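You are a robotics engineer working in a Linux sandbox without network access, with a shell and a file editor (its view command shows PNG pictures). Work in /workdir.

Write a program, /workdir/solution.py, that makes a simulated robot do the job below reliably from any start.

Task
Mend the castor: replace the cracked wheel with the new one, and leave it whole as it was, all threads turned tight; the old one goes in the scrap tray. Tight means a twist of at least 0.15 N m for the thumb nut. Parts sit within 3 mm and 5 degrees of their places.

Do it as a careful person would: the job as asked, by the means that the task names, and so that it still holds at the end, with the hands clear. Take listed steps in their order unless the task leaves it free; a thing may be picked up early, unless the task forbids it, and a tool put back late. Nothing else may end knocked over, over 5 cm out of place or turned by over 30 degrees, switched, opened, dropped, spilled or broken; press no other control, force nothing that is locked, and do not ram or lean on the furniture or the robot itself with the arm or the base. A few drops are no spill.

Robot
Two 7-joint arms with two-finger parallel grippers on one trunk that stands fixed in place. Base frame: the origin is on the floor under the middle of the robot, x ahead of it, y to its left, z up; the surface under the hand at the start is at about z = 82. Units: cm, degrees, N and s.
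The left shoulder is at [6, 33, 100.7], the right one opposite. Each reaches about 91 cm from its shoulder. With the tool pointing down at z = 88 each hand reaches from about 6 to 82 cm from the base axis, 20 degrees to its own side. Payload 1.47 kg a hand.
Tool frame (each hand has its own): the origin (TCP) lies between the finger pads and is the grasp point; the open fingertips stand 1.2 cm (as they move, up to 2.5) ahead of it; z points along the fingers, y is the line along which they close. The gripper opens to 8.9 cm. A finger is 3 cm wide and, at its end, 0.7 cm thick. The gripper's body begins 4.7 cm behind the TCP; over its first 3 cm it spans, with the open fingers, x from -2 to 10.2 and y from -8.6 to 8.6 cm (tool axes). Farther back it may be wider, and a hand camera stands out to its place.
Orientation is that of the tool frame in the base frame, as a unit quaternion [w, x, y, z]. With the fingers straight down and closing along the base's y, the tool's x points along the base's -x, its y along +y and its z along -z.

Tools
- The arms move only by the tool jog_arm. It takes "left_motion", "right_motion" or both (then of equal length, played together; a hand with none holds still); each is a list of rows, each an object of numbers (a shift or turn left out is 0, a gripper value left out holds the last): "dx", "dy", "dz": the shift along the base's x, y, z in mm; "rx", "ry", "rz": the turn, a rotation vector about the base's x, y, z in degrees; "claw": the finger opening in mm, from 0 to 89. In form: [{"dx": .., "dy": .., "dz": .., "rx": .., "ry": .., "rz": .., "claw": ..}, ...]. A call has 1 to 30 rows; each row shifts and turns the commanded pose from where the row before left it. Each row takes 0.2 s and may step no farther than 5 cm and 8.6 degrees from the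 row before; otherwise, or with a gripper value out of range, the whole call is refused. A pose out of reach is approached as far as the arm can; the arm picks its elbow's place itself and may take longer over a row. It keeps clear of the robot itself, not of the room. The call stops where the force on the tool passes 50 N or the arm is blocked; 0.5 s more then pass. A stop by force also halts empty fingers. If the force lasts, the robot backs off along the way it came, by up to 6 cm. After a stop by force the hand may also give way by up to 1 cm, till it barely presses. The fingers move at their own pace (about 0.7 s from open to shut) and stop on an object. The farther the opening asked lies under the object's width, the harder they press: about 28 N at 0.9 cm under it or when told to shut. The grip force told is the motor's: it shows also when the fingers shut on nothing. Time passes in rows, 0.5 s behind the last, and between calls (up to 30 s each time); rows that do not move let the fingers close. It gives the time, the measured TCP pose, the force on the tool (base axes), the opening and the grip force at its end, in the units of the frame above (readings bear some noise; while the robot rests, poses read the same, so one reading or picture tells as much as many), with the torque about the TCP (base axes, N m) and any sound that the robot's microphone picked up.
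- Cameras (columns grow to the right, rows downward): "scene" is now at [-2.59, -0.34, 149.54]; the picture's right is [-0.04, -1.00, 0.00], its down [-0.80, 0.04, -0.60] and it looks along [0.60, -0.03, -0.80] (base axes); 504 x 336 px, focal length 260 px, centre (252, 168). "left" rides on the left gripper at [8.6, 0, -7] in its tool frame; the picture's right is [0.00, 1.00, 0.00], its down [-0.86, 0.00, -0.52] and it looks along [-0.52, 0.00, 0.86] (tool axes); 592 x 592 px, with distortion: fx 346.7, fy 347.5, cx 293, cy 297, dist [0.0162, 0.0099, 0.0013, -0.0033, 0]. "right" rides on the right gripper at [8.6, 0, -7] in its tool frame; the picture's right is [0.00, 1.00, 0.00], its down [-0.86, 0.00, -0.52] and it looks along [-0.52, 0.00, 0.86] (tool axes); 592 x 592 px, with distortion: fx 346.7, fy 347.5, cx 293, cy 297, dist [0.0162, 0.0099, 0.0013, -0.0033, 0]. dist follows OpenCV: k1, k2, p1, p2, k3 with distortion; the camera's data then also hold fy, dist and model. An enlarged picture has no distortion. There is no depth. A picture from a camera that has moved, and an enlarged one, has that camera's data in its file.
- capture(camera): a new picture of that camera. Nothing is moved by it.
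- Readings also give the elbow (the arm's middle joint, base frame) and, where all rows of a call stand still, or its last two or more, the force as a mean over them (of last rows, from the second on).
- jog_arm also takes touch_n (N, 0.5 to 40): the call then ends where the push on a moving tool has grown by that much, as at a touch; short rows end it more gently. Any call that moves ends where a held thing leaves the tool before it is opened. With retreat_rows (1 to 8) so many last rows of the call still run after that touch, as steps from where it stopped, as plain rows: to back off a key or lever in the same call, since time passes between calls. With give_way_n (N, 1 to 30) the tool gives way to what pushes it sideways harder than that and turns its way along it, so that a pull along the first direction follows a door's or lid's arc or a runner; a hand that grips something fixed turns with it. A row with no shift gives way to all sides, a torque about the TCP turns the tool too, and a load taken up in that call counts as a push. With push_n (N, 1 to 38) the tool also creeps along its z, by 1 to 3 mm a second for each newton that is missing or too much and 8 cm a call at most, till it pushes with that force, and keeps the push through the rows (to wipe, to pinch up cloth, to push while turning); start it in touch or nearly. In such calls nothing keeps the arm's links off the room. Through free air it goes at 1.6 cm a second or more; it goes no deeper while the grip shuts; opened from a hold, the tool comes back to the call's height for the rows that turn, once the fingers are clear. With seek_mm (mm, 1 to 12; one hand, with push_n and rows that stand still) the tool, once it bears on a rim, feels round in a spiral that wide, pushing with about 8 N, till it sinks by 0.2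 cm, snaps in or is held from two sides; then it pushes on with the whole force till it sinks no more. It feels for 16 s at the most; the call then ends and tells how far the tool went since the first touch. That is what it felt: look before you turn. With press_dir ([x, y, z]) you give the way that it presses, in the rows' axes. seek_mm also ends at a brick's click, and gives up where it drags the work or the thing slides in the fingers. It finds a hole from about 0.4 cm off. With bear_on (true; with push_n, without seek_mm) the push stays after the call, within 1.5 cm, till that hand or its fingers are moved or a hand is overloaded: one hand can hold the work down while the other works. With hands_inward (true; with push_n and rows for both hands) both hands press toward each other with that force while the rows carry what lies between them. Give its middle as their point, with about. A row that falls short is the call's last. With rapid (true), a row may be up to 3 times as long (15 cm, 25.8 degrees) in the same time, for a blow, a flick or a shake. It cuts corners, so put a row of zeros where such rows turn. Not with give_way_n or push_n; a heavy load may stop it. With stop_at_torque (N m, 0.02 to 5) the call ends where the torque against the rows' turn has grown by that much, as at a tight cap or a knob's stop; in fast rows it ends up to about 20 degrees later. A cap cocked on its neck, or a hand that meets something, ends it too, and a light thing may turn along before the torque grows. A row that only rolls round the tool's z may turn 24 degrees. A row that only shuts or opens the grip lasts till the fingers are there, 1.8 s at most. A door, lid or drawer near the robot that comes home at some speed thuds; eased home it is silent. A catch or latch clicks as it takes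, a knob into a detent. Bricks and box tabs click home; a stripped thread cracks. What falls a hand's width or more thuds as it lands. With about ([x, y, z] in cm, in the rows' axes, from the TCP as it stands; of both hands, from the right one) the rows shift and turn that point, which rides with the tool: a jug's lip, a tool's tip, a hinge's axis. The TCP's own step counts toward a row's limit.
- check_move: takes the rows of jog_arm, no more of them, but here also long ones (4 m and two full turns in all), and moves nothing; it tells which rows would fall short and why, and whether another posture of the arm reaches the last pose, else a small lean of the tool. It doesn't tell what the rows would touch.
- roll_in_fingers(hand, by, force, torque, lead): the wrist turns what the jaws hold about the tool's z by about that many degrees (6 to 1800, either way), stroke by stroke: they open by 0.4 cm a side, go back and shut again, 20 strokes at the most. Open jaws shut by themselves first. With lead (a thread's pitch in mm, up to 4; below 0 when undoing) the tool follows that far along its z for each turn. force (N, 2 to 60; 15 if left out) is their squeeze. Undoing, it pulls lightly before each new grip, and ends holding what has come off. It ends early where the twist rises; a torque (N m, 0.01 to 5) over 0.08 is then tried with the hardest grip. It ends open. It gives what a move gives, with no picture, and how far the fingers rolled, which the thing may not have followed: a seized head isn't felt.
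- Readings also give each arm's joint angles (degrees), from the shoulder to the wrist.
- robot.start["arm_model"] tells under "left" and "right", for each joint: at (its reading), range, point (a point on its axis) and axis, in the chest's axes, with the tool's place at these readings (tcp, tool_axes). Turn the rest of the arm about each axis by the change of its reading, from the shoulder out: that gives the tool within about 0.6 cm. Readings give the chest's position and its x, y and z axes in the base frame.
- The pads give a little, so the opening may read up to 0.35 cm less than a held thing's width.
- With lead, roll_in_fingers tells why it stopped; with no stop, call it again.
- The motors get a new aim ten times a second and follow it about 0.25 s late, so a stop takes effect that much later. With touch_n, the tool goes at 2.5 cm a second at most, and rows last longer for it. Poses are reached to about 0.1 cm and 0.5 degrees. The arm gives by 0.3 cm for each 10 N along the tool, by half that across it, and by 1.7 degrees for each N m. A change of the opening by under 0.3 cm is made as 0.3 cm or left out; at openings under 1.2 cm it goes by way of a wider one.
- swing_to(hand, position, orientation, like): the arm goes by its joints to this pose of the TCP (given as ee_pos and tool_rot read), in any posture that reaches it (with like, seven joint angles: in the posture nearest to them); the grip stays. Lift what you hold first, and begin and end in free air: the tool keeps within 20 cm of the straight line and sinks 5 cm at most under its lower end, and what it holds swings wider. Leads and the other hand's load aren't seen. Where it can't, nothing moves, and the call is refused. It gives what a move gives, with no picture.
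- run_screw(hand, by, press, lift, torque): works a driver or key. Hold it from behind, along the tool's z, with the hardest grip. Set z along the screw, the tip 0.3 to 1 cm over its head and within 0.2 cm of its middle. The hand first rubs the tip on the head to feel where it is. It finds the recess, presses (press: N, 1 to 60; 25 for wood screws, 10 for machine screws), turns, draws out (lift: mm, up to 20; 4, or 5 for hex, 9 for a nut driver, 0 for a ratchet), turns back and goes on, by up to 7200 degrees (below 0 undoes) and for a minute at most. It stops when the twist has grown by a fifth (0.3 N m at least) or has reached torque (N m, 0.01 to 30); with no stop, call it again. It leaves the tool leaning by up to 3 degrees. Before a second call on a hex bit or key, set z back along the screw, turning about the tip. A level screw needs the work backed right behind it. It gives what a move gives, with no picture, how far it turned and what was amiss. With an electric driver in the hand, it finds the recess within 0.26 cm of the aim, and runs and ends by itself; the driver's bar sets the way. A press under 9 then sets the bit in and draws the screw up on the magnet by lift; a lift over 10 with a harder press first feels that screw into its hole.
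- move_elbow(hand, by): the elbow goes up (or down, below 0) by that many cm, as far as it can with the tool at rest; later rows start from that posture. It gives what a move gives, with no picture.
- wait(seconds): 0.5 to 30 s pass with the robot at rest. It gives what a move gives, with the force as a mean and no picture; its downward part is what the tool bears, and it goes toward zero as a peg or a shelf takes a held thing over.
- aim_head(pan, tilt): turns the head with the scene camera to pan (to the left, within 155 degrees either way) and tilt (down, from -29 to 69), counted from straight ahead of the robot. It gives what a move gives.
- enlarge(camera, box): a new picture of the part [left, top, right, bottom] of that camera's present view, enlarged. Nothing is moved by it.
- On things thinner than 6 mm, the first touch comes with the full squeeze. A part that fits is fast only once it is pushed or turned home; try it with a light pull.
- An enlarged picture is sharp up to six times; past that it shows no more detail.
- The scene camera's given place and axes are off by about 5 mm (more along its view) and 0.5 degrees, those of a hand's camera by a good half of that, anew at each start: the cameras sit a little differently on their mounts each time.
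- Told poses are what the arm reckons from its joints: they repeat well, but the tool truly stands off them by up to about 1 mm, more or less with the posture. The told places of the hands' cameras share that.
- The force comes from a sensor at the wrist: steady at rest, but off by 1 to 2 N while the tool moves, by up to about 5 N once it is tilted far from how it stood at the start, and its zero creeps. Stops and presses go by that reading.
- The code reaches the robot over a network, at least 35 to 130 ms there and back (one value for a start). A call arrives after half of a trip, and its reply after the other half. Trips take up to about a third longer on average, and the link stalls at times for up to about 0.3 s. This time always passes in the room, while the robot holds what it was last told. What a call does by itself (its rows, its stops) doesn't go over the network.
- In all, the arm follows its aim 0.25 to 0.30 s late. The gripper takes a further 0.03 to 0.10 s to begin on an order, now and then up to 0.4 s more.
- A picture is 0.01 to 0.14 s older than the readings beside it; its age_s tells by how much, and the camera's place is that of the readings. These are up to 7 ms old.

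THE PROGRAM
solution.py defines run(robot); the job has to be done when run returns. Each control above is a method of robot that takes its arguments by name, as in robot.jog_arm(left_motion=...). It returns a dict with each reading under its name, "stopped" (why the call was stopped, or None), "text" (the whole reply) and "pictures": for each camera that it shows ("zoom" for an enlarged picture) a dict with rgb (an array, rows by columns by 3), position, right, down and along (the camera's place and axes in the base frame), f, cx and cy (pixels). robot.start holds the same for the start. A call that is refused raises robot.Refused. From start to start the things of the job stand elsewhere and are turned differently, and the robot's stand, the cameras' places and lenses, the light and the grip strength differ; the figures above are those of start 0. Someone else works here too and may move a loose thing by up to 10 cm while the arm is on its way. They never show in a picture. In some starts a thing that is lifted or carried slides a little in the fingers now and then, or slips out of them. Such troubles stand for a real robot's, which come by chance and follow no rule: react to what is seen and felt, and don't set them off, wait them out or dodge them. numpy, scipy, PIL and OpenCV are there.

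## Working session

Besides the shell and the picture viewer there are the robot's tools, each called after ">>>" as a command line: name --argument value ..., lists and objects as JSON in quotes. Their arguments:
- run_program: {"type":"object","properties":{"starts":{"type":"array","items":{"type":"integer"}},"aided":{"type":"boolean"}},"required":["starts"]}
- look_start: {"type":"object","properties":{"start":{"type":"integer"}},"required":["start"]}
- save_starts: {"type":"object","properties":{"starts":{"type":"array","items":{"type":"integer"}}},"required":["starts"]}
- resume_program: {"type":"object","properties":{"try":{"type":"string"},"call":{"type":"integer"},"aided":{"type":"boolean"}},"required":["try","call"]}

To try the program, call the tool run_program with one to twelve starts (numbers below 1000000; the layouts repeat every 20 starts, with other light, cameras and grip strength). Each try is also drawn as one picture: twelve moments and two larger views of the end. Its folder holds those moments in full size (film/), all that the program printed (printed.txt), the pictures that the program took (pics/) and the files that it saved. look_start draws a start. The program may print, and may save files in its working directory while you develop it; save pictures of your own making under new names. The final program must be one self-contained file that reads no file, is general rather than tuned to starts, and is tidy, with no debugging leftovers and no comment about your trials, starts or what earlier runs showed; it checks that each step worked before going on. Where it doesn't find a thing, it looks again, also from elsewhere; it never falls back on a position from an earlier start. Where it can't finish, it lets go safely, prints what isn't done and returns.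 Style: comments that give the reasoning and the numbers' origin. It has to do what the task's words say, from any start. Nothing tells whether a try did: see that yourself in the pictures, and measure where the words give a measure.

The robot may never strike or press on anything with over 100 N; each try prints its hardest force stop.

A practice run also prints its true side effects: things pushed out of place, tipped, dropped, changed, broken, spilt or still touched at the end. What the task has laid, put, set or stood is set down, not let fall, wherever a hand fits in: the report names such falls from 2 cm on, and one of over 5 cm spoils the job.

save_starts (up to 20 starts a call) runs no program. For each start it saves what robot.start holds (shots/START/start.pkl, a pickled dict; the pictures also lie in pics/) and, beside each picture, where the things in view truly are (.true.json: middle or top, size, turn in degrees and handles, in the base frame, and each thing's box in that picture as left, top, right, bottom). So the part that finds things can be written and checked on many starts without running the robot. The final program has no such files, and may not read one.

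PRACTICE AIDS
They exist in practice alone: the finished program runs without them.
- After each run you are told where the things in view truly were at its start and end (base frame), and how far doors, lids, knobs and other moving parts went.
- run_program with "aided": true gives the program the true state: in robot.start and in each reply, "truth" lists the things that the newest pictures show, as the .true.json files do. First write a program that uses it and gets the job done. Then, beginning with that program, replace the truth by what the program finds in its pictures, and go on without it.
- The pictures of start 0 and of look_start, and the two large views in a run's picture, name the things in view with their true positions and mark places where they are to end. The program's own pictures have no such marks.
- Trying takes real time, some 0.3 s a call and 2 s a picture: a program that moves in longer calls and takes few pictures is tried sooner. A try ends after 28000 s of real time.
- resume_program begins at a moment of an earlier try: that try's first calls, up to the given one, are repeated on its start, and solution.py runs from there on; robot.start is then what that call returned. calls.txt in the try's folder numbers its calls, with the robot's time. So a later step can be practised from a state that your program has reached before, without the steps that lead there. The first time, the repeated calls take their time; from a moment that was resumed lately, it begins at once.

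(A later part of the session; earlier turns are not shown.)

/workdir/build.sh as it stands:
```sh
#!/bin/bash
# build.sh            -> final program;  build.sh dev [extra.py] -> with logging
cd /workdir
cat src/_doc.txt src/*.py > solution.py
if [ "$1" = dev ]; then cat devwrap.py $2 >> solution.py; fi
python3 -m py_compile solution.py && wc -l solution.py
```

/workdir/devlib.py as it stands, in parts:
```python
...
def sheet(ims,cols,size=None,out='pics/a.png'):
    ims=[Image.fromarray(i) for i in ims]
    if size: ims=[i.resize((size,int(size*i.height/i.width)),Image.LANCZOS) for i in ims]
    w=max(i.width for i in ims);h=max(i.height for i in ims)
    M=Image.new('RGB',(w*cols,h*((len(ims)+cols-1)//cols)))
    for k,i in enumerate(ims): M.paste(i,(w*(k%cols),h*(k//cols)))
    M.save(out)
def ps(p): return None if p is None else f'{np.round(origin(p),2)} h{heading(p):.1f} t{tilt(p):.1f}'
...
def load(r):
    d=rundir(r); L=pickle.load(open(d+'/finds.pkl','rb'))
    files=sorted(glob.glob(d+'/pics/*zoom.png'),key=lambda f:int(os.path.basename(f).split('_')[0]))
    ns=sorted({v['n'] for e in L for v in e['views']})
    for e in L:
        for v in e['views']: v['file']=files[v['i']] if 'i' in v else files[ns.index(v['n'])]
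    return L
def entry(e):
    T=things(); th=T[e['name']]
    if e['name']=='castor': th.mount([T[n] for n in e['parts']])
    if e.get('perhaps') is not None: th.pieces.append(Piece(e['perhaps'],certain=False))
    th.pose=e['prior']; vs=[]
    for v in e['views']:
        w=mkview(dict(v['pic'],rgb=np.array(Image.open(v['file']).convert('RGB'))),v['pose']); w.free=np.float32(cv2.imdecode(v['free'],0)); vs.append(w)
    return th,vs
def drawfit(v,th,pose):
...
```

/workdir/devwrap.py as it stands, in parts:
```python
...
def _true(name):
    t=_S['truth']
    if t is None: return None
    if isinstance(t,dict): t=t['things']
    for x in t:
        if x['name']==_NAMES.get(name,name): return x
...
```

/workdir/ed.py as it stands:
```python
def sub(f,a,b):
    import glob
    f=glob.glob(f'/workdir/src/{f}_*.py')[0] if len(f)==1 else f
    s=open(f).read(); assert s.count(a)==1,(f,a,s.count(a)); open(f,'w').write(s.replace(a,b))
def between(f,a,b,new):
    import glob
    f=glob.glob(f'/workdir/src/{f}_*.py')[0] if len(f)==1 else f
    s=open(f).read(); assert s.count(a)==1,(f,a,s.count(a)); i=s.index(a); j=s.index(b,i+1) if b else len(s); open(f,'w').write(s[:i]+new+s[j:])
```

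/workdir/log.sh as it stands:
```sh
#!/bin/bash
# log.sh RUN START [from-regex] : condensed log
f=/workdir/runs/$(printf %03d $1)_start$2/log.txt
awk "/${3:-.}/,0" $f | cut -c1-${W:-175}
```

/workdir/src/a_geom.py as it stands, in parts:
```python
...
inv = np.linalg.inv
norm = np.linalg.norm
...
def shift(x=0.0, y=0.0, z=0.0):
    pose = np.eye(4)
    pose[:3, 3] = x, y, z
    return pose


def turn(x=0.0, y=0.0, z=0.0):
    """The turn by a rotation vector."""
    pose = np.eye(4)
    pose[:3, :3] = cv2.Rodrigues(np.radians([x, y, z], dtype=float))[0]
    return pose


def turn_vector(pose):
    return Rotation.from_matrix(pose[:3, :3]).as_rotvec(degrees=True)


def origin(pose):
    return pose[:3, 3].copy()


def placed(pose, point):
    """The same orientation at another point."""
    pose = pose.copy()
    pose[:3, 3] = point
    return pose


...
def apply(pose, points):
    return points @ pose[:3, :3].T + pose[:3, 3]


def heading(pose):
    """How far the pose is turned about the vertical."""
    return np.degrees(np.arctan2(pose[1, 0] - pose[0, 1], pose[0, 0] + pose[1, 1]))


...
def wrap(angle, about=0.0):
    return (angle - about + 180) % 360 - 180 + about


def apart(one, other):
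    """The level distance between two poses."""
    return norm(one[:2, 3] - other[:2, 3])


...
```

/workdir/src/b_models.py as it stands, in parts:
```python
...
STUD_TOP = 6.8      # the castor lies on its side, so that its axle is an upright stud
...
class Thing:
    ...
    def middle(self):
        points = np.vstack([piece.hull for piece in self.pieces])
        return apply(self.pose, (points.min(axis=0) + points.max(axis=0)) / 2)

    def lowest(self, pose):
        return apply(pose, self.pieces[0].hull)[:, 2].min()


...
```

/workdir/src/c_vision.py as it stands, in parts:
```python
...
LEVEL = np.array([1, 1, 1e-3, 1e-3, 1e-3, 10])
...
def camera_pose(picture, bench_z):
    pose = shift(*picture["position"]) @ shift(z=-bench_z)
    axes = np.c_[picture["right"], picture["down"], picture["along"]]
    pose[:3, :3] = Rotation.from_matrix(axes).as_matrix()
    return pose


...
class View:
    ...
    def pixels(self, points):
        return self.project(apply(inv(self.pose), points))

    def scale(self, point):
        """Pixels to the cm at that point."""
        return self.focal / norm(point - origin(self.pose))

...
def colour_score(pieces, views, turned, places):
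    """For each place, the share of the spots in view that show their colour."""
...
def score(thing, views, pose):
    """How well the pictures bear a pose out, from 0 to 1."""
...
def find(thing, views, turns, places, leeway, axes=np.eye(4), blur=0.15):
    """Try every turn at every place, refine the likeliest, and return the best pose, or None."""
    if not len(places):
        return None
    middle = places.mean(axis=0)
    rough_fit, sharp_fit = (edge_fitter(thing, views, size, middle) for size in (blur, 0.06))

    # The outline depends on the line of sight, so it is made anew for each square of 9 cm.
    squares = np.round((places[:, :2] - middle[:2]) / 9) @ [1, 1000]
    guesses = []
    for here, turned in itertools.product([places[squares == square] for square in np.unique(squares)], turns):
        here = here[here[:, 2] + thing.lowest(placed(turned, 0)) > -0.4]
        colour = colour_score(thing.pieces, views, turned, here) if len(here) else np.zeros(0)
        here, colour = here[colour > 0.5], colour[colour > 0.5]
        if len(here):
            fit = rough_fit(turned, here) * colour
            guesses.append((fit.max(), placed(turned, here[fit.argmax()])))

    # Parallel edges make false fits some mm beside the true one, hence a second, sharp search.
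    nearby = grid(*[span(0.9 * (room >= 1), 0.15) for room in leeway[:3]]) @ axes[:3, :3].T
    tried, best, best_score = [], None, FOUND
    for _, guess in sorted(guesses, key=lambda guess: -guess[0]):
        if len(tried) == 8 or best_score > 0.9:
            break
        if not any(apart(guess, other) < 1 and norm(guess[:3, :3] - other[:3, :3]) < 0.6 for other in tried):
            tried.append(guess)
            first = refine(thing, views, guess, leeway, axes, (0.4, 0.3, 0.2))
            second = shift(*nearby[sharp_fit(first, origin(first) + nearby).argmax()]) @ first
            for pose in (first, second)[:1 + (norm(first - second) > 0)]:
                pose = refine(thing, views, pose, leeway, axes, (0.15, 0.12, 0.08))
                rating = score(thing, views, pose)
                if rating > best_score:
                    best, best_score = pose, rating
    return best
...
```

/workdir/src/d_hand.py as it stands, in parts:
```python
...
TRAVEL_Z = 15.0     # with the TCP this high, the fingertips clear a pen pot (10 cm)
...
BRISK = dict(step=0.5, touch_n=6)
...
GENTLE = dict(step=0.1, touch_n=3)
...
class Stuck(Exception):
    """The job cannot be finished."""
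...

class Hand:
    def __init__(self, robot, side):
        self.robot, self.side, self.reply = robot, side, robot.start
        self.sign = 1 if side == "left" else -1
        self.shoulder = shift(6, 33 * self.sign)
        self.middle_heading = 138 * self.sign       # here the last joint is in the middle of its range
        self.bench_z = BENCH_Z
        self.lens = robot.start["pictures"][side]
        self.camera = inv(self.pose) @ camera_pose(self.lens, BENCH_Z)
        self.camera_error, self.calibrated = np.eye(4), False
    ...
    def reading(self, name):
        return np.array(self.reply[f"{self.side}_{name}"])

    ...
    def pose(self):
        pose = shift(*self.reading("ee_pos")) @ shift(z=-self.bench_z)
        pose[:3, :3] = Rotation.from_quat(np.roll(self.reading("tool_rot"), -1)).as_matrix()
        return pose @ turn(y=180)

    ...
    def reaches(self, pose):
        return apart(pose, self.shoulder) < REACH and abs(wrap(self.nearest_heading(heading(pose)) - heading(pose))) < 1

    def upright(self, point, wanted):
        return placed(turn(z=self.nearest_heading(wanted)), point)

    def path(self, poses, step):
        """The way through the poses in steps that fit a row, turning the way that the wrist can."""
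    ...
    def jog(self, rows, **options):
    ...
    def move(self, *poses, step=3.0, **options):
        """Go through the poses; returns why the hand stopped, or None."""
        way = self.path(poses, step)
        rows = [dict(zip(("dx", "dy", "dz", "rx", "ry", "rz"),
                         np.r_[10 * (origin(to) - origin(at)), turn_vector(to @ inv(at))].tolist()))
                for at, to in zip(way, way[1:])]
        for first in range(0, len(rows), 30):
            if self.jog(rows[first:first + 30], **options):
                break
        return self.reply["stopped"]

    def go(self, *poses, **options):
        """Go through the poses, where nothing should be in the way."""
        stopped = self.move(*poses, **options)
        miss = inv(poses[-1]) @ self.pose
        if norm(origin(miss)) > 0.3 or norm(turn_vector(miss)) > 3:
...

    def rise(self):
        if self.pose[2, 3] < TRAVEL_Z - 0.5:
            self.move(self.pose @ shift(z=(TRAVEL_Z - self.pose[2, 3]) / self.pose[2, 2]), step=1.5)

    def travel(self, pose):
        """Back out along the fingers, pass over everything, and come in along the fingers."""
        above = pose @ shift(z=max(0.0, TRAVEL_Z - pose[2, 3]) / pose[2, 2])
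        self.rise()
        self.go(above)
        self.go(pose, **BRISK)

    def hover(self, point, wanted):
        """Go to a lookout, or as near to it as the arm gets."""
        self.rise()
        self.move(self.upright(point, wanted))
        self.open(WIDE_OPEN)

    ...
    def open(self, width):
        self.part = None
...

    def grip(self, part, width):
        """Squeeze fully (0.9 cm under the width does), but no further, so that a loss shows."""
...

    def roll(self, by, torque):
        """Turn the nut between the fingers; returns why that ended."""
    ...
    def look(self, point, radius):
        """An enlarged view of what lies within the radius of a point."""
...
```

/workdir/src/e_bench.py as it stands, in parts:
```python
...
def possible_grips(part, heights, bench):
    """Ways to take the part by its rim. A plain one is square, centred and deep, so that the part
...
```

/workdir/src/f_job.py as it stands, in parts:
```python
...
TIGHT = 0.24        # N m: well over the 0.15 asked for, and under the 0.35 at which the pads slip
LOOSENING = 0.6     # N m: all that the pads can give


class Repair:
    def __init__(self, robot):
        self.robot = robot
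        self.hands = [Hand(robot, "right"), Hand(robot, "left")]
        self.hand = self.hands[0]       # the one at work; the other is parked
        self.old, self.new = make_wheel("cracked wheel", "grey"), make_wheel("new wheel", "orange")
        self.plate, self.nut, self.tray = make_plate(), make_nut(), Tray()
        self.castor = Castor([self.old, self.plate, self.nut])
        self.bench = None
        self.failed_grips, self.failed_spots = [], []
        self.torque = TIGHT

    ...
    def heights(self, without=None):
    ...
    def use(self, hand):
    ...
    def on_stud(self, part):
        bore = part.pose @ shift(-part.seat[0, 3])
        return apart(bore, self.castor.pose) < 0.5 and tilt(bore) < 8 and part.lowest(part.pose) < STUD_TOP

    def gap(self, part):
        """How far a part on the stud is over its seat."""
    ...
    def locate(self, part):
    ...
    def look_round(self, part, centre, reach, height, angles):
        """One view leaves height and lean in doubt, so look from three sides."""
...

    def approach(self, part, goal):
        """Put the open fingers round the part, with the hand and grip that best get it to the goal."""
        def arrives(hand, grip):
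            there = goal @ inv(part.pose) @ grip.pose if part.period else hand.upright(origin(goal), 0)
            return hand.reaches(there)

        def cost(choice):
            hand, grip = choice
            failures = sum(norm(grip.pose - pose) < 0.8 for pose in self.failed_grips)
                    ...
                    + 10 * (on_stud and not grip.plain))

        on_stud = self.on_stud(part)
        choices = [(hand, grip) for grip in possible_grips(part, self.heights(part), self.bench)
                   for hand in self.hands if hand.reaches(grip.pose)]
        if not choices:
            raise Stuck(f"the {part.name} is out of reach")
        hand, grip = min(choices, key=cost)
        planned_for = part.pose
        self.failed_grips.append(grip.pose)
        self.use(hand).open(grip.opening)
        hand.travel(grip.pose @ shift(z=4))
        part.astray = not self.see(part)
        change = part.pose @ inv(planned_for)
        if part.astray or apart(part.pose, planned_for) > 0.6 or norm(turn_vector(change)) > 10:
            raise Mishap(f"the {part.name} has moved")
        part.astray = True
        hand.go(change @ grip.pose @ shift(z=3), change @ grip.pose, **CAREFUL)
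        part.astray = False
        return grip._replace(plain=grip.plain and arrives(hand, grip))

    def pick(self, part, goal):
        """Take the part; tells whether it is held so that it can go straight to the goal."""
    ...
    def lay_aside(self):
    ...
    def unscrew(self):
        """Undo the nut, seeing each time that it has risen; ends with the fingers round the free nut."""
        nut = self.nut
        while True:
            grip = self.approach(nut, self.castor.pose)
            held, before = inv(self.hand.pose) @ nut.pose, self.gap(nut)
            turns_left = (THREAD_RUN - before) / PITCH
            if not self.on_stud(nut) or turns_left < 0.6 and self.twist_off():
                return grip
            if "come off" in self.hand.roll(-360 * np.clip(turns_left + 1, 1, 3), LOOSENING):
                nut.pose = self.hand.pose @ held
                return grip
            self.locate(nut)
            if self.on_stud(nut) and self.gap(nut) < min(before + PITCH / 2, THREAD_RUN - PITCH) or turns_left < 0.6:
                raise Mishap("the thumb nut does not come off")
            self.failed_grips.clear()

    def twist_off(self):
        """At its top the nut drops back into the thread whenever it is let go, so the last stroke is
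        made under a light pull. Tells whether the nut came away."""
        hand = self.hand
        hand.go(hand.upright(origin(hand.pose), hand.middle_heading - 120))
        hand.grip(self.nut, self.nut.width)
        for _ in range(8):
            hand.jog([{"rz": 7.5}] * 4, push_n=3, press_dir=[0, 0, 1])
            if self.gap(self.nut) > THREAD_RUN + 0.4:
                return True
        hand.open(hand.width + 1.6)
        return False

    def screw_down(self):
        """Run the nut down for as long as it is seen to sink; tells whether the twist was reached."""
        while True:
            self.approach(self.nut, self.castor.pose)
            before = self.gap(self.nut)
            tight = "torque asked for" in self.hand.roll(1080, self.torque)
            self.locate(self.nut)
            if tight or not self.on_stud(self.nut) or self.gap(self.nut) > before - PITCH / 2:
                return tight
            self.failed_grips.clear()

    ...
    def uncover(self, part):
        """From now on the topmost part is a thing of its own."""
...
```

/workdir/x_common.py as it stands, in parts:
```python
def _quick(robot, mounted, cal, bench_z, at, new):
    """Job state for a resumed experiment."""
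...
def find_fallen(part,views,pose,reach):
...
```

```bash
cd /workdir && cat > x.py <<'EOF'
def _run(robot):
    job=_quick(robot,3,[-0.01,-0.18,-0.2,-0.08,-0.06,0.3],82.009,(48,-8),(42.1,-21.3)); h=job.hand; nut=job.nut
    def rep(tag):
        v=h.look(np.array([48,-8,5.]),7); n=_true('thumb nut'); c=_true('castor')
        print('REP',tag,h.reading('ee_pos')[2],round(heading(h.pose)),h.reading('ft_force'),h.reading('ft_torque')[2],n['centre'][2],n['yaw'],n.get('tilt'),c['yaw'])
    h.jog([{}]*8, push_n=3, press_dir=[0, 0, 1]); rep('pull')
    for cycle in range(4):
        h.jog([{"rz": -7.5}] * 2, push_n=2); rep('cw15')
        h.jog([{"rz": -7.5}] * 6, push_n=2); rep('cw45')
        z=h.pose[2,3]
        for k in range(4):
            if cycle%2==0: h.jog([{"rz": 7.5}] * 5, push_n=3, press_dir=[0, 0, 1]); rep('ccw pull')
            else: h.jog([{"rz": 7.5}] * 5, push_n=2); rep('ccw push')
            if h.pose[2,3]>z+0.4: break
        h.move(shift(z=0.3)@h.pose,step=0.1,touch_n=4); rep('lift '+str(h.reply['stopped'])[:16])
        h.move(shift(z=-1.5)@h.pose,**GENTLE); h.open(4.4); h.move(shift(48,-8,9.18)@turn(z=200)); h.jog([{'claw':14}]); rep('regrip')
EOF
./build.sh dev "x_common.py x.py"
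```

```text
1421 solution.py
```

>>> resume_program --try "023_start3" --call 78 --aided true

```text
start 3: the program ran to its end; ended at 418 s after 74 calls; force stops 0; side effects: wh nut is still touched; picture: runs/025_start3/film.png
truly, at the start (base frame, cm): wheel middle [42.1, -21.3, 83.1], turned -107.0 degrees; black cover plate middle [49.8, -8.0, 87.3], turned -90.0 degrees; thumb nut middle [48.0, -8.0, 88.5], turned -90.0 degrees; cracked wheel middle [48.0, -8.0, 85.8], turned -90.0 degrees; scrap top [48.0, 10.0, 82.4], turned -90.0 degrees; scrap tray middle [48.0, 10.0, 83.2], turned -90.0 degrees; castor housing middle [49.0, -8.0, 85.4], turned -90.0 degrees; sponge middle [63.0, -20.0, 83.6]; silver binder clip arm middle [63.9, -32.3, 83.4], turned to -0.0 degrees (shut 0.0, open 30.0); black binder clip arm middle [62.1, -39.7, 83.4], turned to -0.0 degrees (shut 0.0, open 30.0); silver binder clip middle [64.0, -33.1, 82.7], turned -170.0 degrees; black binder clip middle [61.3, -40.0, 82.7], turned 110.0 degrees; pen pot middle [63.0, -4.0, 86.9], turned 90.0 degrees; sharpener crank middle [73.0, 17.6, 93.2], turned to 0.0 degrees (shut 0.0, open 360.0)
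truly, at the end (base frame, cm): wheel middle [42.1, -21.3, 83.1], turned -107.0 degrees; black cover plate middle [49.7, -8.0, 87.3], turned -89.0 degrees; thumb nut middle [47.9, -8.0, 89.2], turned 117.0 degrees; cracked wheel middle [47.9, -8.0, 85.8], turned -89.0 degrees; scrap top [48.0, 10.0, 82.4], turned -90.0 degrees; castor housing middle [48.9, -8.0, 85.4], turned -89.0 degrees; pen pot middle [63.0, -4.0, 86.9], turned 90.0 degrees; scrap tray middle [48.0, 10.0, 83.2], turned -90.0 degrees; sponge middle [63.0, -20.0, 83.6]; silver binder clip arm middle [63.9, -32.3, 83.4], turned to -0.0 degrees (shut 0.0, open 30.0); white marking chalk middle [72.8, -30.1, 82.3], turned 115.0 degrees; sharpener crank middle [73.0, 17.6, 93.2], turned to 0.0 degrees (shut 0.0, open 360.0); red pencil middle [86.0, -10.0, 82.4], turned 158.0 degrees
truly, parts that move: silver binder clip arm turns from 0 (shut) to 30 (open) degrees: -0 at the start, -0 to -0 on the way, -0 at the end; black binder clip arm turns from 0 (shut) to 30 (open) degrees: -0 at the start, -0 to -0 on the way, -0 at the end; sharpener crank turns from 0 (shut) to 360 (open) degrees: 0 at the start, 0 to 0 on the way, 0 at the end
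 DONE 0 
END robot time 417.9 calls 72 pics 30 cpu 2
```

```bash
cd /workdir && W=190 ./log.sh 25 3 | grep -E "REP"
```

```text
REP pull 91.6 102 [-0.1 -0.8 -0.8] -0.01 89.7 -131.0 0 -90.0
REP cw15 91.33 87 [ 0.2 -0.4 -0.8] 0.0 89.4 -146.0 0 -90.0
REP cw45 91.17 42 [-0.2 -1.   2.3] 0.0 89.2 170.0 0 -89.0
REP ccw pull 91.39 80 [ 0.2 -0.4 -0.7] -0.01 89.4 -153.0 0 -89.0
REP ccw pull 91.82 117 [ 0.  -0.3 -0.4] 0.0 89.9 -115.0 0 -89.0
REP lift None 92.12 117 [ 0.2 -0.9 -0.9] -0.01 90.2 -115.0 0 -89.0
REP regrip 91.2 -160 [-0.6  0.5 -0.3] 0.0 89.2 -115.0 0 -89.0
REP cw15 91.19 -175 [-2.  -0.7  3.3] 0.01 89.2 -131.0 0 -89.0
REP cw45 91.18 140 [-2.4 -1.9  2.6] 0.02 89.2 -176.0 0 -89.0
REP ccw push 91.18 177 [-2.5 -2.   2.4] -0.03 89.2 -139.0 0 -89.0
REP ccw push 91.19 -145 [-0.4 -0.4  2.4] -0.01 89.2 -101.0 0 -89.0
REP ccw push 91.19 -107 [-1.9  0.5  0.6] -0.02 89.2 -63.0 0 -89.0
REP ccw push 91.21 -70 [-2.2  0.7  0.9] -0.02 89.2 -26.0 1 -89.0
REP lift None 91.34 -70 [-1.7  1.4 -1.1] -0.01 89.4 -26.0 1 -89.0
REP regrip 91.2 -160 [ 0.4 -0.4  0. ] 0.0 89.2 -27.0 0 -89.0
REP cw15 91.19 -175 [-1.6 -2.   3.8] 0.02 89.2 -41.0 0 -89.0
REP cw45 91.18 140 [-0.1 -0.7  2.1] 0.02 89.2 -86.0 0 -89.0
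REP ccw pull 91.19 177 [ 2.1  0.8 -4.1] -0.03 89.2 -48.0 0 -89.0
REP ccw pull 91.55 -145 [ 0.2 -0.3 -0.9] 0.0 89.6 -11.0 0 -89.0
REP ccw pull 91.87 -107 [ 0.3 -0.6 -1.2] -0.01 89.9 27.0 0 -89.0
REP lift None 92.2 -108 [ 0.3 -0.7 -0.6] -0.01 90.2 26.0 0 -89.0
REP regrip 91.21 -160 [ 0.2 -0.5 -0.2] -0.03 89.2 27.0 0 -89.0
REP cw15 91.2 -175 [-0.8 -2.   3.8] 0.03 89.2 12.0 0 -89.0
REP cw45 91.21 140 [-0.4 -4.   3. ] 0.02 89.2 -34.0 0 -89.0
REP ccw push 91.19 177 [ 0.7 -1.5  2.4] -0.03 89.2 4.0 0 -89.0
REP ccw push 91.22 -145 [ 0.2 -0.4  2.4] -0.01 89.2 42.0 0 -89.0
REP ccw push 91.22 -107 [-1.5 -0.1  2.9] -0.02 89.2 79.0 0 -89.0
REP ccw push 91.2 -70 [-2.3 -0.3  2.6] -0.02 89.2 117.0 0 -89.0
REP lift None 91.33 -70 [-2.   1.  -1.2] -0.01 89.4 117.0 0 -89.0
REP regrip 91.19 -160 [-0.3 -0.7 -0.3] -0.01 89.2 117.0 0 -89.0
```

```bash
cd /workdir && python3 - <<'EOF'
from ed import *
between('f','    def twist_off','    def screw_down','''    def ease_off(self):
        """At the very end of its thread the nut may catch, and then yields only to a steady, light
        pull. So pull and turn a little, by turns. Tells whether it came away."""
        hand, nut = self.hand, self.nut
        hand.go(hand.upright(origin(hand.pose), hand.middle_heading - 120))
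        pull = max(1.0, 3 - float(hand.reading("ft_force")[2]))     # 3 N does not lift the castor
        hand.grip(nut, nut.width)
        for _ in range(7):
            before = self.gap(nut)
            hand.jog([{}] * 10, push_n=pull, press_dir=[0, 0, 1])
            if self.gap(nut) > before + 0.3:                        # the arm alone gives 0.1 cm
                return True
            hand.jog([{"rz": 5}] * 7, stop_at_torque=0.1)
        hand.open(hand.width + 1.6)
        return False

''')
sub('f','self.twist_off()','self.ease_off()')
sub('f','''            if "come off" in self.hand.roll(-360 * np.clip(turns_left + 1, 1, 3), LOOSENING):
''','''            torque = LOOSENING if turns_left > 3 else RUNNING
            if "come off" in self.hand.roll(-360 * np.clip(turns_left + 1, 1, 3), torque):
''')
sub('f','''LOOSENING = 0.6     # N m: all that the pads can give
''','''LOOSENING = 0.6     # N m: all that the pads can give
RUNNING = 0.15      # N m: ample for a loose nut, which takes 0.03
''')
sub('f','part.lowest(part.pose) < STUD_TOP\n','part.lowest(part.pose) < STUD_TOP + 0.4\n')
EOF
cat > t7.py <<'EOF'
exec(open('devlib.py').read())
ims=[]
def crop(im,v,p,r):
    c=v.pixels(origin(p)[None])[0]; r=r*v.scale(origin(p)); k=200/r
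    return cv2.warpAffine(im,np.float32([[k,0,200-k*c[0]],[0,k,200-k*c[1]]]),(400,400),flags=cv2.INTER_CUBIC)
L={e['views'][0]['n']:e for e in load('23') if e['kind']=='free'}
for n,m in ((29,49),(49,49),(76,76)):
    th,vs=entry(L[n]); p=L[m]['pose']
    print(n,score(th,vs,p),[colour_score(th.pieces,[v],p,origin(p)[None]).round(2) for v in vs])
    ims+=[crop(v.rgb,v,p,2.2) for v in vs]+[crop(drawfit(v,th,p),v,p,2.2) for v in vs]
sheet(ims,6,260)
EOF
python3 t7.py
```

```text
29 0.7477123902578344 [array([1.]), array([1.]), array([1.])]
49 0.8126677029120901 [array([1.]), array([1.]), array([1.])]
76 0.9266785491470289 [array([1.]), array([1.]), array([1.])]
```

View /workdir/pics/a.png

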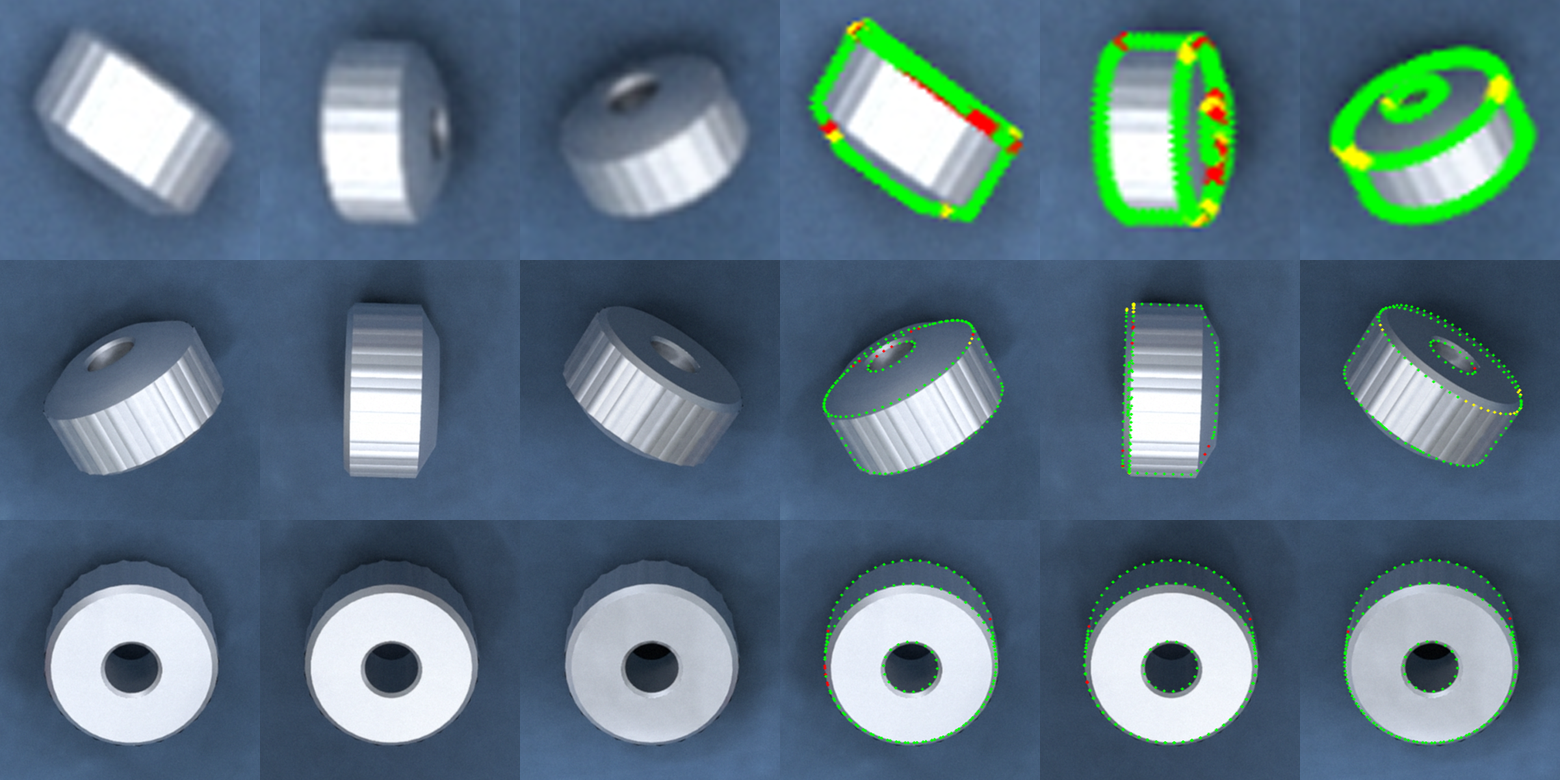

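```bash
cd /workdir && tail -n 42 runs/023_start3/log.txt | head -12 | cut -c1-170; tail -n 4 runs/023_start3/calls.txt; cat > x.py <<'EOF'
def _run(robot):
    job=_quick(robot,2,[-0.01,-0.18,-0.2,-0.08,-0.06,0.3],82.009,(47.7,-8.2),(42.1,-21.3)); h=job.hand; nut=job.nut
    h.open(4.5)
    for hand in job.hands:
      for x,y in ((28,-5),(37,-3.4),(50,-15),(50,10)):
        out=''
        for hd in range(0,300,30):
            pose=shift(x,y,0.75)@turn(z=hand.sign*hd)@turn(y=45)@shift(z=2)
            way=hand.path([pose@shift(z=18),pose],50)
            way=way[:1]+way[-2:0:-3][::-1]+way[-1:]
            rows=[dict(zip(("dx", "dy", "dz", "rx", "ry", "rz"),np.r_[10 * (origin(to) - origin(at)), turn_vector(to @ inv(at))].tolist())) for at, to in zip(way, way[1:])]
            r=robot._r.check_move(**{hand.side+'_motion':rows})
            if x==37 and hd in (0,150) and hand is h: print({k:v for k,v in r.items() if k not in ('truth',)})
            out+=f' {hd}:{len(r["text"])}'
        print(hand.side,x,y,out)
EOF
./build.sh dev "x_common.py x.py"
```

```text
  #69 t520 jog_ r n5  [37.42, -3.33, 102.01] h0.1 t0.2 j7 -139.4 w8.85 g0.1 F[0.3, -0.5, -0.9]  
  #71 t524 jog_ r n17  [37.49, -3.29, 102.0] h-120.2 t0.3 j7 -20.3 w8.85 g0.0 F[0.1, -0.5, -0.8]  
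  #73 t528 jog_ r n16  [37.49, -3.31, 102.01] h120.0 t0.2 j7 97.9 w8.85 g0.0 F[-0.1, -0.4, -0.6]  
  find thumb nut [free] v[70, 72, 74] n77080: [36.82, -3.4, 0.67] h7.2 t1.0 s0.81 28.1s ERR [0.02, -0.0, -0.03] dyaw 0.0 truetilt 0
  FACE [36.82, -3.4, 0.67] h-20.3 t0.8 0.813 other [36.82, -3.4, 0.84] h-94.7 t179.5 0.794 true 0
> look_round ['thumb nut']
  #75 t556 jog_ r n2  [36.84, -3.33, 96.96] h120.2 t0.1 j7 98.6 w8.85 g0.0 F[0.0, -0.4, -0.6]  
  #77 t560 jog_ r n16  [36.87, -3.35, 96.98] h-119.7 t0.3 j7 -19.7 w8.85 g0.1 F[0.4, -0.7, -0.9]  
  #79 t564 jog_ r n16  [36.89, -3.34, 97.02] h-0.3 t0.2 j7 -138.0 w8.85 g0.1 F[0.0, -0.7, -0.4]  
  find thumb nut [free] v[76, 78, 80] n1554: [36.81, -3.39, 0.63] h6.4 t0.3 s0.93 0.7s ERR [0.01, 0.01, -0.07] dyaw 0.0 truetilt 0
  FACE [36.81, -3.39, 0.63] h12.5 t0.3 0.923 other [36.81, -3.39, 0.81] h117.3 t179.6 0.919 true 0
Done: off
144 563.5 s jog_arm
145 563.6 s enlarge
146 565.9 s jog_arm
147 567.8 s jog_arm
1425 solution.py
```

>>> resume_program --try "023_start3" --call 145 --aided true

```text
start 3: the program ran to its end; ended at 569 s after 83 calls; force stops 0; side effects: none; picture: runs/026_start3/film.png
truly, at the start (base frame, cm): wheel middle [42.1, -21.3, 83.1], turned -107.0 degrees; black cover plate middle [49.8, -8.0, 87.3], turned -90.0 degrees; thumb nut middle [48.0, -8.0, 88.5], turned -90.0 degrees; cracked wheel middle [48.0, -8.0, 85.8], turned -90.0 degrees; scrap top [48.0, 10.0, 82.4], turned -90.0 degrees; scrap tray middle [48.0, 10.0, 83.2], turned -90.0 degrees; castor housing middle [49.0, -8.0, 85.4], turned -90.0 degrees; sponge middle [63.0, -20.0, 83.6]; silver binder clip arm middle [63.9, -32.3, 83.4], turned to -0.0 degrees (shut 0.0, open 30.0); black binder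 clip arm middle [62.1, -39.7, 83.4], turned to -0.0 degrees (shut 0.0, open 30.0); silver binder clip middle [64.0, -33.1, 82.7], turned -170.0 degrees; black binder clip middle [61.3, -40.0, 82.7], turned 110.0 degrees; pen pot middle [63.0, -4.0, 86.9], turned 90.0 degrees; sharpener crank middle [73.0, 17.6, 93.2], turned to 0.0 degrees (shut 0.0, open 360.0)
truly, at the end (base frame, cm): wheel middle [42.1, -21.3, 83.1], turned -107.0 degrees; black cover plate middle [49.4, -8.1, 87.3], turned -88.0 degrees; thumb nut middle [39.6, -11.1, 82.7], turned -71.0 degrees; cracked wheel middle [47.7, -8.2, 85.8], turned -88.0 degrees; scrap top [48.0, 10.0, 82.4], turned -90.0 degrees; castor housing middle [48.7, -8.2, 85.4], turned -88.0 degrees; scrap tray middle [48.0, 10.0, 83.2], turned -90.0 degrees; pen pot middle [63.0, -4.0, 86.9], turned 90.0 degrees; sponge middle [63.0, -20.0, 83.6]
truly, parts that move: silver binder clip arm turns from 0 (shut) to 30 (open) degrees: -0 at the start, -0 to -0 on the way, -0 at the end; black binder clip arm turns from 0 (shut) to 30 (open) degrees: -0 at the start, -0 to -0 on the way, -0 at the end; sharpener crank turns from 0 (shut) to 360 (open) degrees: 0 at the start, 0 to 0 on the way, 0 at the end
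 DONE 0 
END robot time 562.8 calls 1 pics 0 cpu 0
```

```bash
cd /workdir && W=1200 ./log.sh 26 3
```

```text
  #1 t563 jog_ r n1  [30.72, -3.06, 97.2] h23.5 t0.3 j7 -159.0 w4.52 g0.0 F[0.4, -0.5, -0.9]  
right 28 -5  0:21 30:21 60:21 90:21 120:166 150:169 180:21 210:21 240:21 270:21
{'stopped': None, 'text': 'right hand would fall short: row 3 (row 3: the arm is stretched; short by 0.8 cm and 2.0 degrees; another posture of the arm reaches the last pose)', 'right hand would fall short': 'row 3 (row 3: the arm is stretched; short by 0.8 cm and 2.0 degrees; another posture of the arm reaches the last pose)', 'pictures': {}}
{'stopped': None, 'text': 'every row is in reach', 'every row is in reach': '', 'pictures': {}}
right 37 -3.4  0:147 30:21 60:21 90:21 120:21 150:21 180:21 210:21 240:21 270:21
right 50 -15  0:151 30:147 60:21 90:21 120:21 150:21 180:21 210:21 240:21 270:21
right 50 10  0:234 30:151 60:21 90:21 120:21 150:21 180:21 210:21 240:166 270:238
left 28 -5  0:21 30:21 60:21 90:21 120:21 150:21 180:21 210:164 240:168 270:179
left 37 -3.4  0:149 30:21 60:21 90:21 120:21 150:21 180:21 210:160 240:250 270:179
left 50 -15  0:233 30:151 60:21 90:21 120:21 150:242 180:248 210:173 240:258 270:182
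left 50 10  0:151 30:146 60:21 90:21 120:21 150:21 180:21 210:245 240:248 270:176
```

```bash
cd /workdir && python3 - <<'EOF'
from ed import *
sub('d','''        way = self.path(poses, step)
        rows = [dict(zip(("dx", "dy", "dz", "rx", "ry", "rz"),
                         np.r_[10 * (origin(to) - origin(at)), turn_vector(to @ inv(at))].tolist()))
                for at, to in zip(way, way[1:])]
''','''        rows = rows_along(self.path(poses, step))
''')
sub('d','''class Hand:
''','''def rows_along(way):
    return [dict(zip(("dx", "dy", "dz", "rx", "ry", "rz"),
                     np.r_[10 * (origin(to) - origin(at)), turn_vector(to @ inv(at))].tolist()))
            for at, to in zip(way, way[1:])]


def backed_out(pose):
    """The pose drawn back along the fingers to the height for travel."""
    return pose @ shift(z=max(0.0, TRAVEL_Z - pose[2, 3]) / pose[2, 2])


class Hand:
''')
between('d','    def rise(self)','    def hover','''    def rise(self):
        if self.pose[2, 3] < TRAVEL_Z - 0.5:
            self.move(backed_out(self.pose), step=1.5)

    def travel(self, pose):
        """Back out along the fingers, pass over everything, and come in along the fingers."""
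        self.rise()
        self.go(backed_out(pose))
        self.go(pose, **BRISK)

    def can_travel(self, pose):
        way = self.path([backed_out(pose), pose], 5)
        rows = rows_along(way[:-1:len(way) // 28 + 1] + way[-1:])
        return "fall short" not in self.robot.check_move(**{f"{self.side}_motion": rows})["text"]

''')
between('f','    def approach','        planned_for = part.pose','''    def choose_grip(self, part, goal):
        """The grip that best gets the part to the goal; its hand becomes the one at work."""
        on_stud, choices = self.on_stud(part), []
        for grip, hand in itertools.product(possible_grips(part, self.heights(part), self.bench), self.hands):
            if hand.reaches(grip.pose):
                there = goal @ inv(part.pose) @ grip.pose if part.period else hand.upright(origin(goal), 0)
                arrives = hand.reaches(there)
                failures = sum(norm(grip.pose - pose) < 0.8 for pose in self.failed_grips)
                cost = (grip.cost + abs(wrap(heading(grip.pose) - heading(self.castor.pose))) / 120 + failures
                        + (hand is not self.hand) + 3 * (not arrives) + 10 * (on_stud and not grip.plain))
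                choices.append((hand, grip._replace(cost=cost, plain=grip.plain and arrives)))
        while choices:
            hand, grip = min(choices, key=lambda choice: choice[1].cost)
            if self.use(hand).can_travel(grip.pose):
                return grip
            choices = [choice for choice in choices
                       if choice[0] is not hand or norm((choice[1].pose - grip.pose)[:3, :3]) > 0.4]
        raise Stuck(f"the {part.name} is out of reach")

    def approach(self, part, goal):
        """Put the open fingers round the part, with a last look from just over it."""
        grip = self.choose_grip(part, goal)
        hand = self.hand
''')
sub('f','''        self.use(hand).open(grip.opening)
''','''        hand.open(grip.opening)
''')
sub('f','''        return grip._replace(plain=grip.plain and arrives(hand, grip))
''','''        return grip
''')
sub('f','''        hand = self.hand
        planned_for = part.pose
''','''        hand, planned_for = self.hand, part.pose
''')
EOF
cat > t7.py <<'EOF'
exec(open('devlib.py').read())
L={e['views'][0]['n']:e for e in load('23') if e['kind']=='free'}
th,vs=entry(L[29]); P=L[49]['pose']
_r=refine
def refine(thing,views,pose,lee,ax,reaches):
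    p=_r(thing,views,pose,lee,ax,reaches)
    if reaches[0]==0.15: print(ps(p),round(score(thing,views,p),2))
    return p
t=time.time(); print(ps(find_fallen(th,vs,th.pose,14)),time.time()-t)
sheet([drawfit(v,th,P) for v in vs],3,450)
EOF
python3 t7.py
```

```text
[ 41.85 -22.06   1.28] h-0.6 t38.4 0.34
[ 42.59 -21.34   2.16] h-10.9 t40.9 0.4
[ 42.22 -20.9    2.6 ] h-16.9 t24.5 0.35
[ 42.29 -20.98   2.53] h-14.6 t35.4 0.39
[ 42.21 -20.9    2.74] h12.4 t49.8 0.41
[ 42.19 -20.89   2.76] h22.6 t48.3 0.41
[ 42.16 -20.87   2.83] h-0.2 t50.5 0.4
[ 42.19 -20.9    2.74] h-27.2 t46.4 0.41
[ 42.21 -20.89   2.75] h7.6 t50.3 0.41
[ 42.21 -20.89   2.76] h0.5 t50.2 0.41
[ 42.25 -20.83   2.7 ] h30.4 t20.7 0.38
[ 42.43 -21.15   2.27] h26.1 t28.8 0.4
[ 42.21 -20.89   2.75] h-7.2 t50.5 0.41
[ 42.21 -20.89   2.78] h-0.8 t50.3 0.41
[ 42.14 -20.8    2.98] h8.8 t25.7 0.39
[ 42.2  -20.81   2.79] h32.7 t23.0 0.39
None 19.050990343093872
```

View /workdir/pics/a.png

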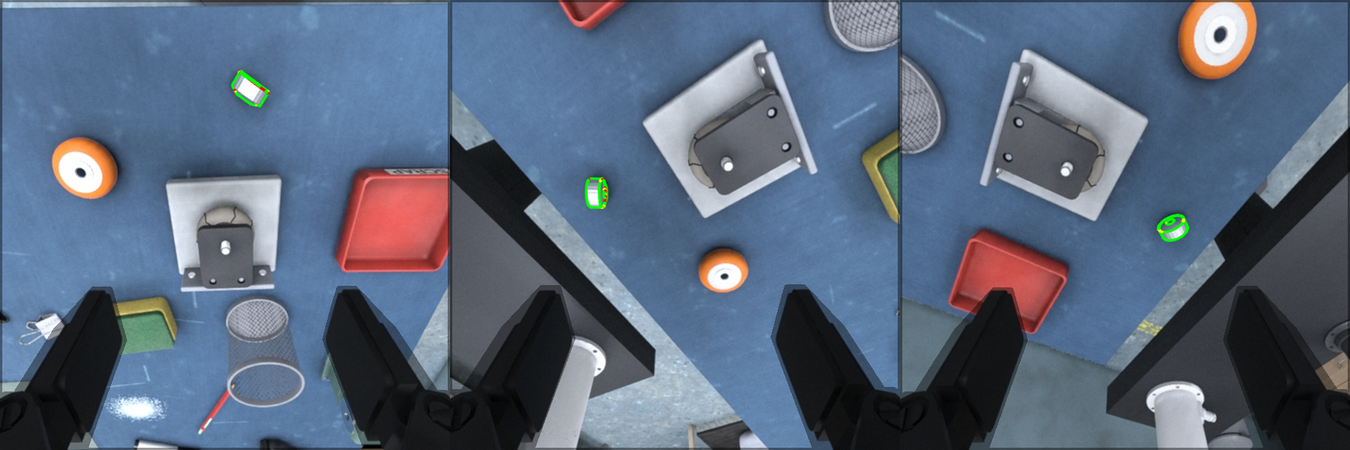

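```bash
cd /workdir && python3 - <<'EOF'
from ed import *
sub('c','''    # The outline depends on the line of sight, so it is made anew for each square of 9 cm.
    squares = np.round((places[:, :2] - middle[:2]) / 9) @ [1, 1000]
''','''    # The outline depends on the line of sight, so it is made anew for each square of some cm.
    squares = np.round((places[:, :2] - middle[:2]) / min(9, 3.5 * thing.radius)) @ [1, 1000]
''')
sub('c','''        if len(tried) == 8 or best_score > 0.9:
            break
        if not any(apart(guess, other) < 1 and norm(guess[:3, :3] - other[:3, :3]) < 0.6 for other in tried):
''','''        if len(tried) == 30 or best_score > 0.85:
            break
        near = [other for other in tried if apart(guess, other) < 2]    # a lookalike must not use up the tries
        if len(near) < 4 and not any(norm((guess - other) * [1, 1, 1, 0.5]) < 0.7 for other in near):
''')
EOF
python3 t7.py | tail -1
cat > x.py <<'EOF'
def _run(robot):
    job=_quick(robot,2,[-0.01,-0.18,-0.2,-0.08,-0.06,0.3],82.009,(47.7,-8.2),(42.1,-21.3)); h=job.hand; nut=job.nut
    nut.pose=shift(39.6,-11.1,.75); job.locate(nut)
    def oblique():
        for a,back in ((0,0),(0,6),(-30,4)):
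            h.travel(placed(turn(y=a),origin(nut.pose)+[-back,0,5.5])); v=h.look(origin(nut.pose),2.5)
            find(nut,[v],[nut.pose],origin(nut.pose)[None],LEVEL)
    oblique()
    nut.pose=nut.pose@turn(x=180)
    job.pick(nut,nut.pose); job.lay_aside(); job.locate(nut)
    nut.pose=nut.pose@turn(x=180)
    job.see=lambda part: True
    job.pick(nut,nut.pose); job.lay_aside(); print('Done: flipped')
    del job.see
    job.locate(nut); oblique()
    job.uncover(job.plate)
    for part in (job.plate,job.new):
        job.locate(part); job.pick(part,part.pose); h.rise()
        robot.aim_head(pan=-10,tilt=35)
        for a in (40,85):
            h.move(shift(36,-6,40)@turn(y=a))
            p=robot.capture(camera='scene')['pictures']['scene']; q=apply(inv(camera_pose(p,82)),origin(part.pose))
            u,v=252+260*q[0]/q[2],168+260*q[1]/q[2]
            robot.enlarge(camera='scene',box=[int(u-39),int(v-26),int(u+39),int(v+26)])
        h.move(shift(36,-8,20)); job.lay_aside(); h.rise()
EOF
./build.sh dev "x_common.py x.py"
```

```text
[35.58 -6.24  1.24] h-19.5 t88.2 21.333295106887817
1451 solution.py
```

>>> resume_program --try "023_start3" --call 145 --aided true

```text
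start 3: the program ran to its end; ended at 585 s after 16 calls; force stops 0; side effects: none; picture: runs/027_start3/film.png
truly, at the start (base frame, cm): wheel middle [42.1, -21.3, 83.1], turned -107.0 degrees; black cover plate middle [49.8, -8.0, 87.3], turned -90.0 degrees; thumb nut middle [48.0, -8.0, 88.5], turned -90.0 degrees; cracked wheel middle [48.0, -8.0, 85.8], turned -90.0 degrees; scrap top [48.0, 10.0, 82.4], turned -90.0 degrees; scrap tray middle [48.0, 10.0, 83.2], turned -90.0 degrees; castor housing middle [49.0, -8.0, 85.4], turned -90.0 degrees; sponge middle [63.0, -20.0, 83.6]; silver binder clip arm middle [63.9, -32.3, 83.4], turned to -0.0 degrees (shut 0.0, open 30.0); black binder clip arm middle [62.1, -39.7, 83.4], turned to -0.0 degrees (shut 0.0, open 30.0); silver binder clip middle [64.0, -33.1, 82.7], turned -170.0 degrees; black binder clip middle [61.3, -40.0, 82.7], turned 110.0 degrees; pen pot middle [63.0, -4.0, 86.9], turned 90.0 degrees; sharpener crank middle [73.0, 17.6, 93.2], turned to 0.0 degrees (shut 0.0, open 360.0)
truly, at the end (base frame, cm): wheel middle [42.1, -21.3, 83.1], turned -107.0 degrees; black cover plate middle [49.4, -8.1, 87.3], turned -88.0 degrees; thumb nut middle [39.6, -11.1, 82.7], turned -71.0 degrees; cracked wheel middle [47.7, -8.2, 85.8], turned -88.0 degrees; scrap top [48.0, 10.0, 82.4], turned -90.0 degrees; castor housing middle [48.7, -8.2, 85.4], turned -88.0 degrees; scrap tray middle [48.0, 10.0, 83.2], turned -90.0 degrees; pen pot middle [63.0, -4.0, 86.9], turned 90.0 degrees; sponge middle [63.0, -20.0, 83.6]; silver binder clip arm middle [63.9, -32.3, 83.4], turned to -0.0 degrees (shut 0.0, open 30.0); silver binder clip middle [64.0, -33.1, 82.7],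 turned -170.0 degrees; black binder clip arm middle [62.1, -39.7, 83.4], turned to -0.0 degrees (shut 0.0, open 30.0); black binder clip middle [61.3, -40.0, 82.7], turned 110.0 degrees; white marking chalk middle [72.8, -30.1, 82.3], turned 115.0 degrees
truly, parts that move: silver binder clip arm turns from 0 (shut) to 30 (open) degrees: -0 at the start, -0 to -0 on the way, -0 at the end; black binder clip arm turns from 0 (shut) to 30 (open) degrees: -0 at the start, -0 to -0 on the way, -0 at the end; sharpener crank turns from 0 (shut) to 360 (open) degrees: 0 at the start, 0 to 0 on the way, 0 at the end
 DONE 0 grip = self.choose_grip(part, goal)
  File "solution.py", line 1065, in choose_grip
    if self.use(hand).can_travel(grip.pose):
       ~~~~~~~~~~~~~~~~~~~~~~~~~^^^^^^^^^^^
  File "solution.py", line 716, in can_travel
    return "fall short" not in self.robot.check_move(**{f"{self.side}_motion": rows})["text"]
                               ~~~~~~~~~~~~~~~~~~~~~^^^^^^^^^^^^^^^^^^^^^^^^^^^^^^^^^
  File "solution.py", line 1357, in call
    q=r[h+'_tool_rot']; P=np.eye(4); P[:3,:3]=Rotation.from_quat(np.roll(q,-1)).as_matrix(); P=P@turn(y=180)
      ~^^^^^^^^^^^^^^^
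KeyError: 'right_tool_rot'


END robot time 584.4 calls 14 pics 4 cpu 1
```

```bash
cd /workdir && W=170 ./log.sh 27 3 | grep -E "Done|Trying|FACE|GRIP|CRASH|Error|nut \[(level|free)|stopped in" | head -40; ls runs/027*/pics/*zoom.png | wc -l
```

```text
  find thumb nut [level] v[2] n81: [39.56, -11.1, 0.75] h1.1 t0.0 s0.95 0.1s ERR [-0.04, -0.0, 0.05] dyaw 0.0 truetilt 180
  find thumb nut [level] v[5] n1: [39.52, -11.04, 0.75] h-0.9 t0.0 s0.92 0.1s ERR [-0.08, 0.06, 0.05] dyaw 0.0 truetilt 180
  find thumb nut [level] v[9] n1: [39.38, -11.06, 0.75] h1.3 t0.0 s0.86 0.1s ERR [-0.22, 0.04, 0.05] dyaw 0.0 truetilt 180
  find thumb nut [level] v[13] n1: [39.24, -11.0, 0.75] h0.2 t0.0 s0.62 0.1s ERR [-0.36, 0.1, 0.05] dyaw 0.0 truetilt 180
CRASH Traceback (most recent call last):
KeyError: 'right_tool_rot'
5
```

```bash
cd /workdir && python3 - <<'EOF'
from ed import *
sub('devwrap.py',"            if h:\n","            if name=='check_move':\n                if 'short' in r['text']: print('  check',r['text'][:130])\n            elif h:\n")
sub('x.py',"    oblique()\n    nut.pose=nut.pose@turn(x=180)\n    job.pick(nut,nut.pose); job.lay_aside(); job.locate(nut)\n    nut.pose=nut.pose@turn(x=180)\n    job.see=lambda part: True\n","    oblique(); job.look_round(nut,nut.pose,1.5,TRAVEL_Z,(240,120,0))\n    nut.pose=nut.pose@turn(x=180)\n    job.pick(nut,nut.pose); job.lay_aside(); job.locate(nut)\n")
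sub('x.py',"    del job.see\n","")
EOF
./build.sh dev "x_common.py x.py"
```

```text
1450 solution.py
```

>>> resume_program --try "023_start3" --call 145 --aided true

```text
start 3: the program ran to its end; ended at 859 s after 138 calls; force stops 0; side effects: none; picture: runs/028_start3/film.png
truly, at the start (base frame, cm): wheel middle [42.1, -21.3, 83.1], turned -107.0 degrees; black cover plate middle [49.8, -8.0, 87.3], turned -90.0 degrees; thumb nut middle [48.0, -8.0, 88.5], turned -90.0 degrees; cracked wheel middle [48.0, -8.0, 85.8], turned -90.0 degrees; scrap top [48.0, 10.0, 82.4], turned -90.0 degrees; scrap tray middle [48.0, 10.0, 83.2], turned -90.0 degrees; castor housing middle [49.0, -8.0, 85.4], turned -90.0 degrees; sponge middle [63.0, -20.0, 83.6]; silver binder clip arm middle [63.9, -32.3, 83.4], turned to -0.0 degrees (shut 0.0, open 30.0); black binder clip arm middle [62.1, -39.7, 83.4], turned to -0.0 degrees (shut 0.0, open 30.0); silver binder clip middle [64.0, -33.1, 82.7], turned -170.0 degrees; black binder clip middle [61.3, -40.0, 82.7], turned 110.0 degrees; pen pot middle [63.0, -4.0, 86.9], turned 90.0 degrees; sharpener crank middle [73.0, 17.6, 93.2], turned to 0.0 degrees (shut 0.0, open 360.0)
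truly, at the end (base frame, cm): wheel middle [36.9, -16.7, 83.1], turned -106.0 degrees; black cover plate middle [36.0, 0.1, 82.4], turned -88.0 degrees; thumb nut middle [37.1, -8.3, 82.7], turned 124.0 degrees; cracked wheel middle [47.7, -8.2, 85.8], turned -88.0 degrees; scrap top [48.0, 10.0, 82.4], turned -90.0 degrees; castor housing middle [48.7, -8.2, 85.4], turned -88.0 degrees; sponge middle [63.0, -20.0, 83.6]; pen pot middle [63.0, -4.0, 86.9], turned 90.0 degrees; scrap tray middle [48.0, 10.0, 83.2], turned -90.0 degrees; black binder clip arm middle [62.1, -39.7, 83.4], turned to -0.0 degrees (shut 0.0, open 30.0); black binder clip middle [61.3, -40.0, 82.7], turned 110.0 degrees; white marking chalk middle [72.8, -30.1, 82.3], turned 115.0 degrees
truly, parts that move: silver binder clip arm turns from 0 (shut) to 30 (open) degrees: -0 at the start, -0 to -0 on the way, -0 at the end; black binder clip arm turns from 0 (shut) to 30 (open) degrees: -0 at the start, -0 to -0 on the way, -0 at the end; sharpener crank turns from 0 (shut) to 360 (open) degrees: 0 at the start, 0 to 0 on the way, 0 at the end
 DONE 1 
END robot time 858.9 calls 136 pics 34 cpu 65
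```

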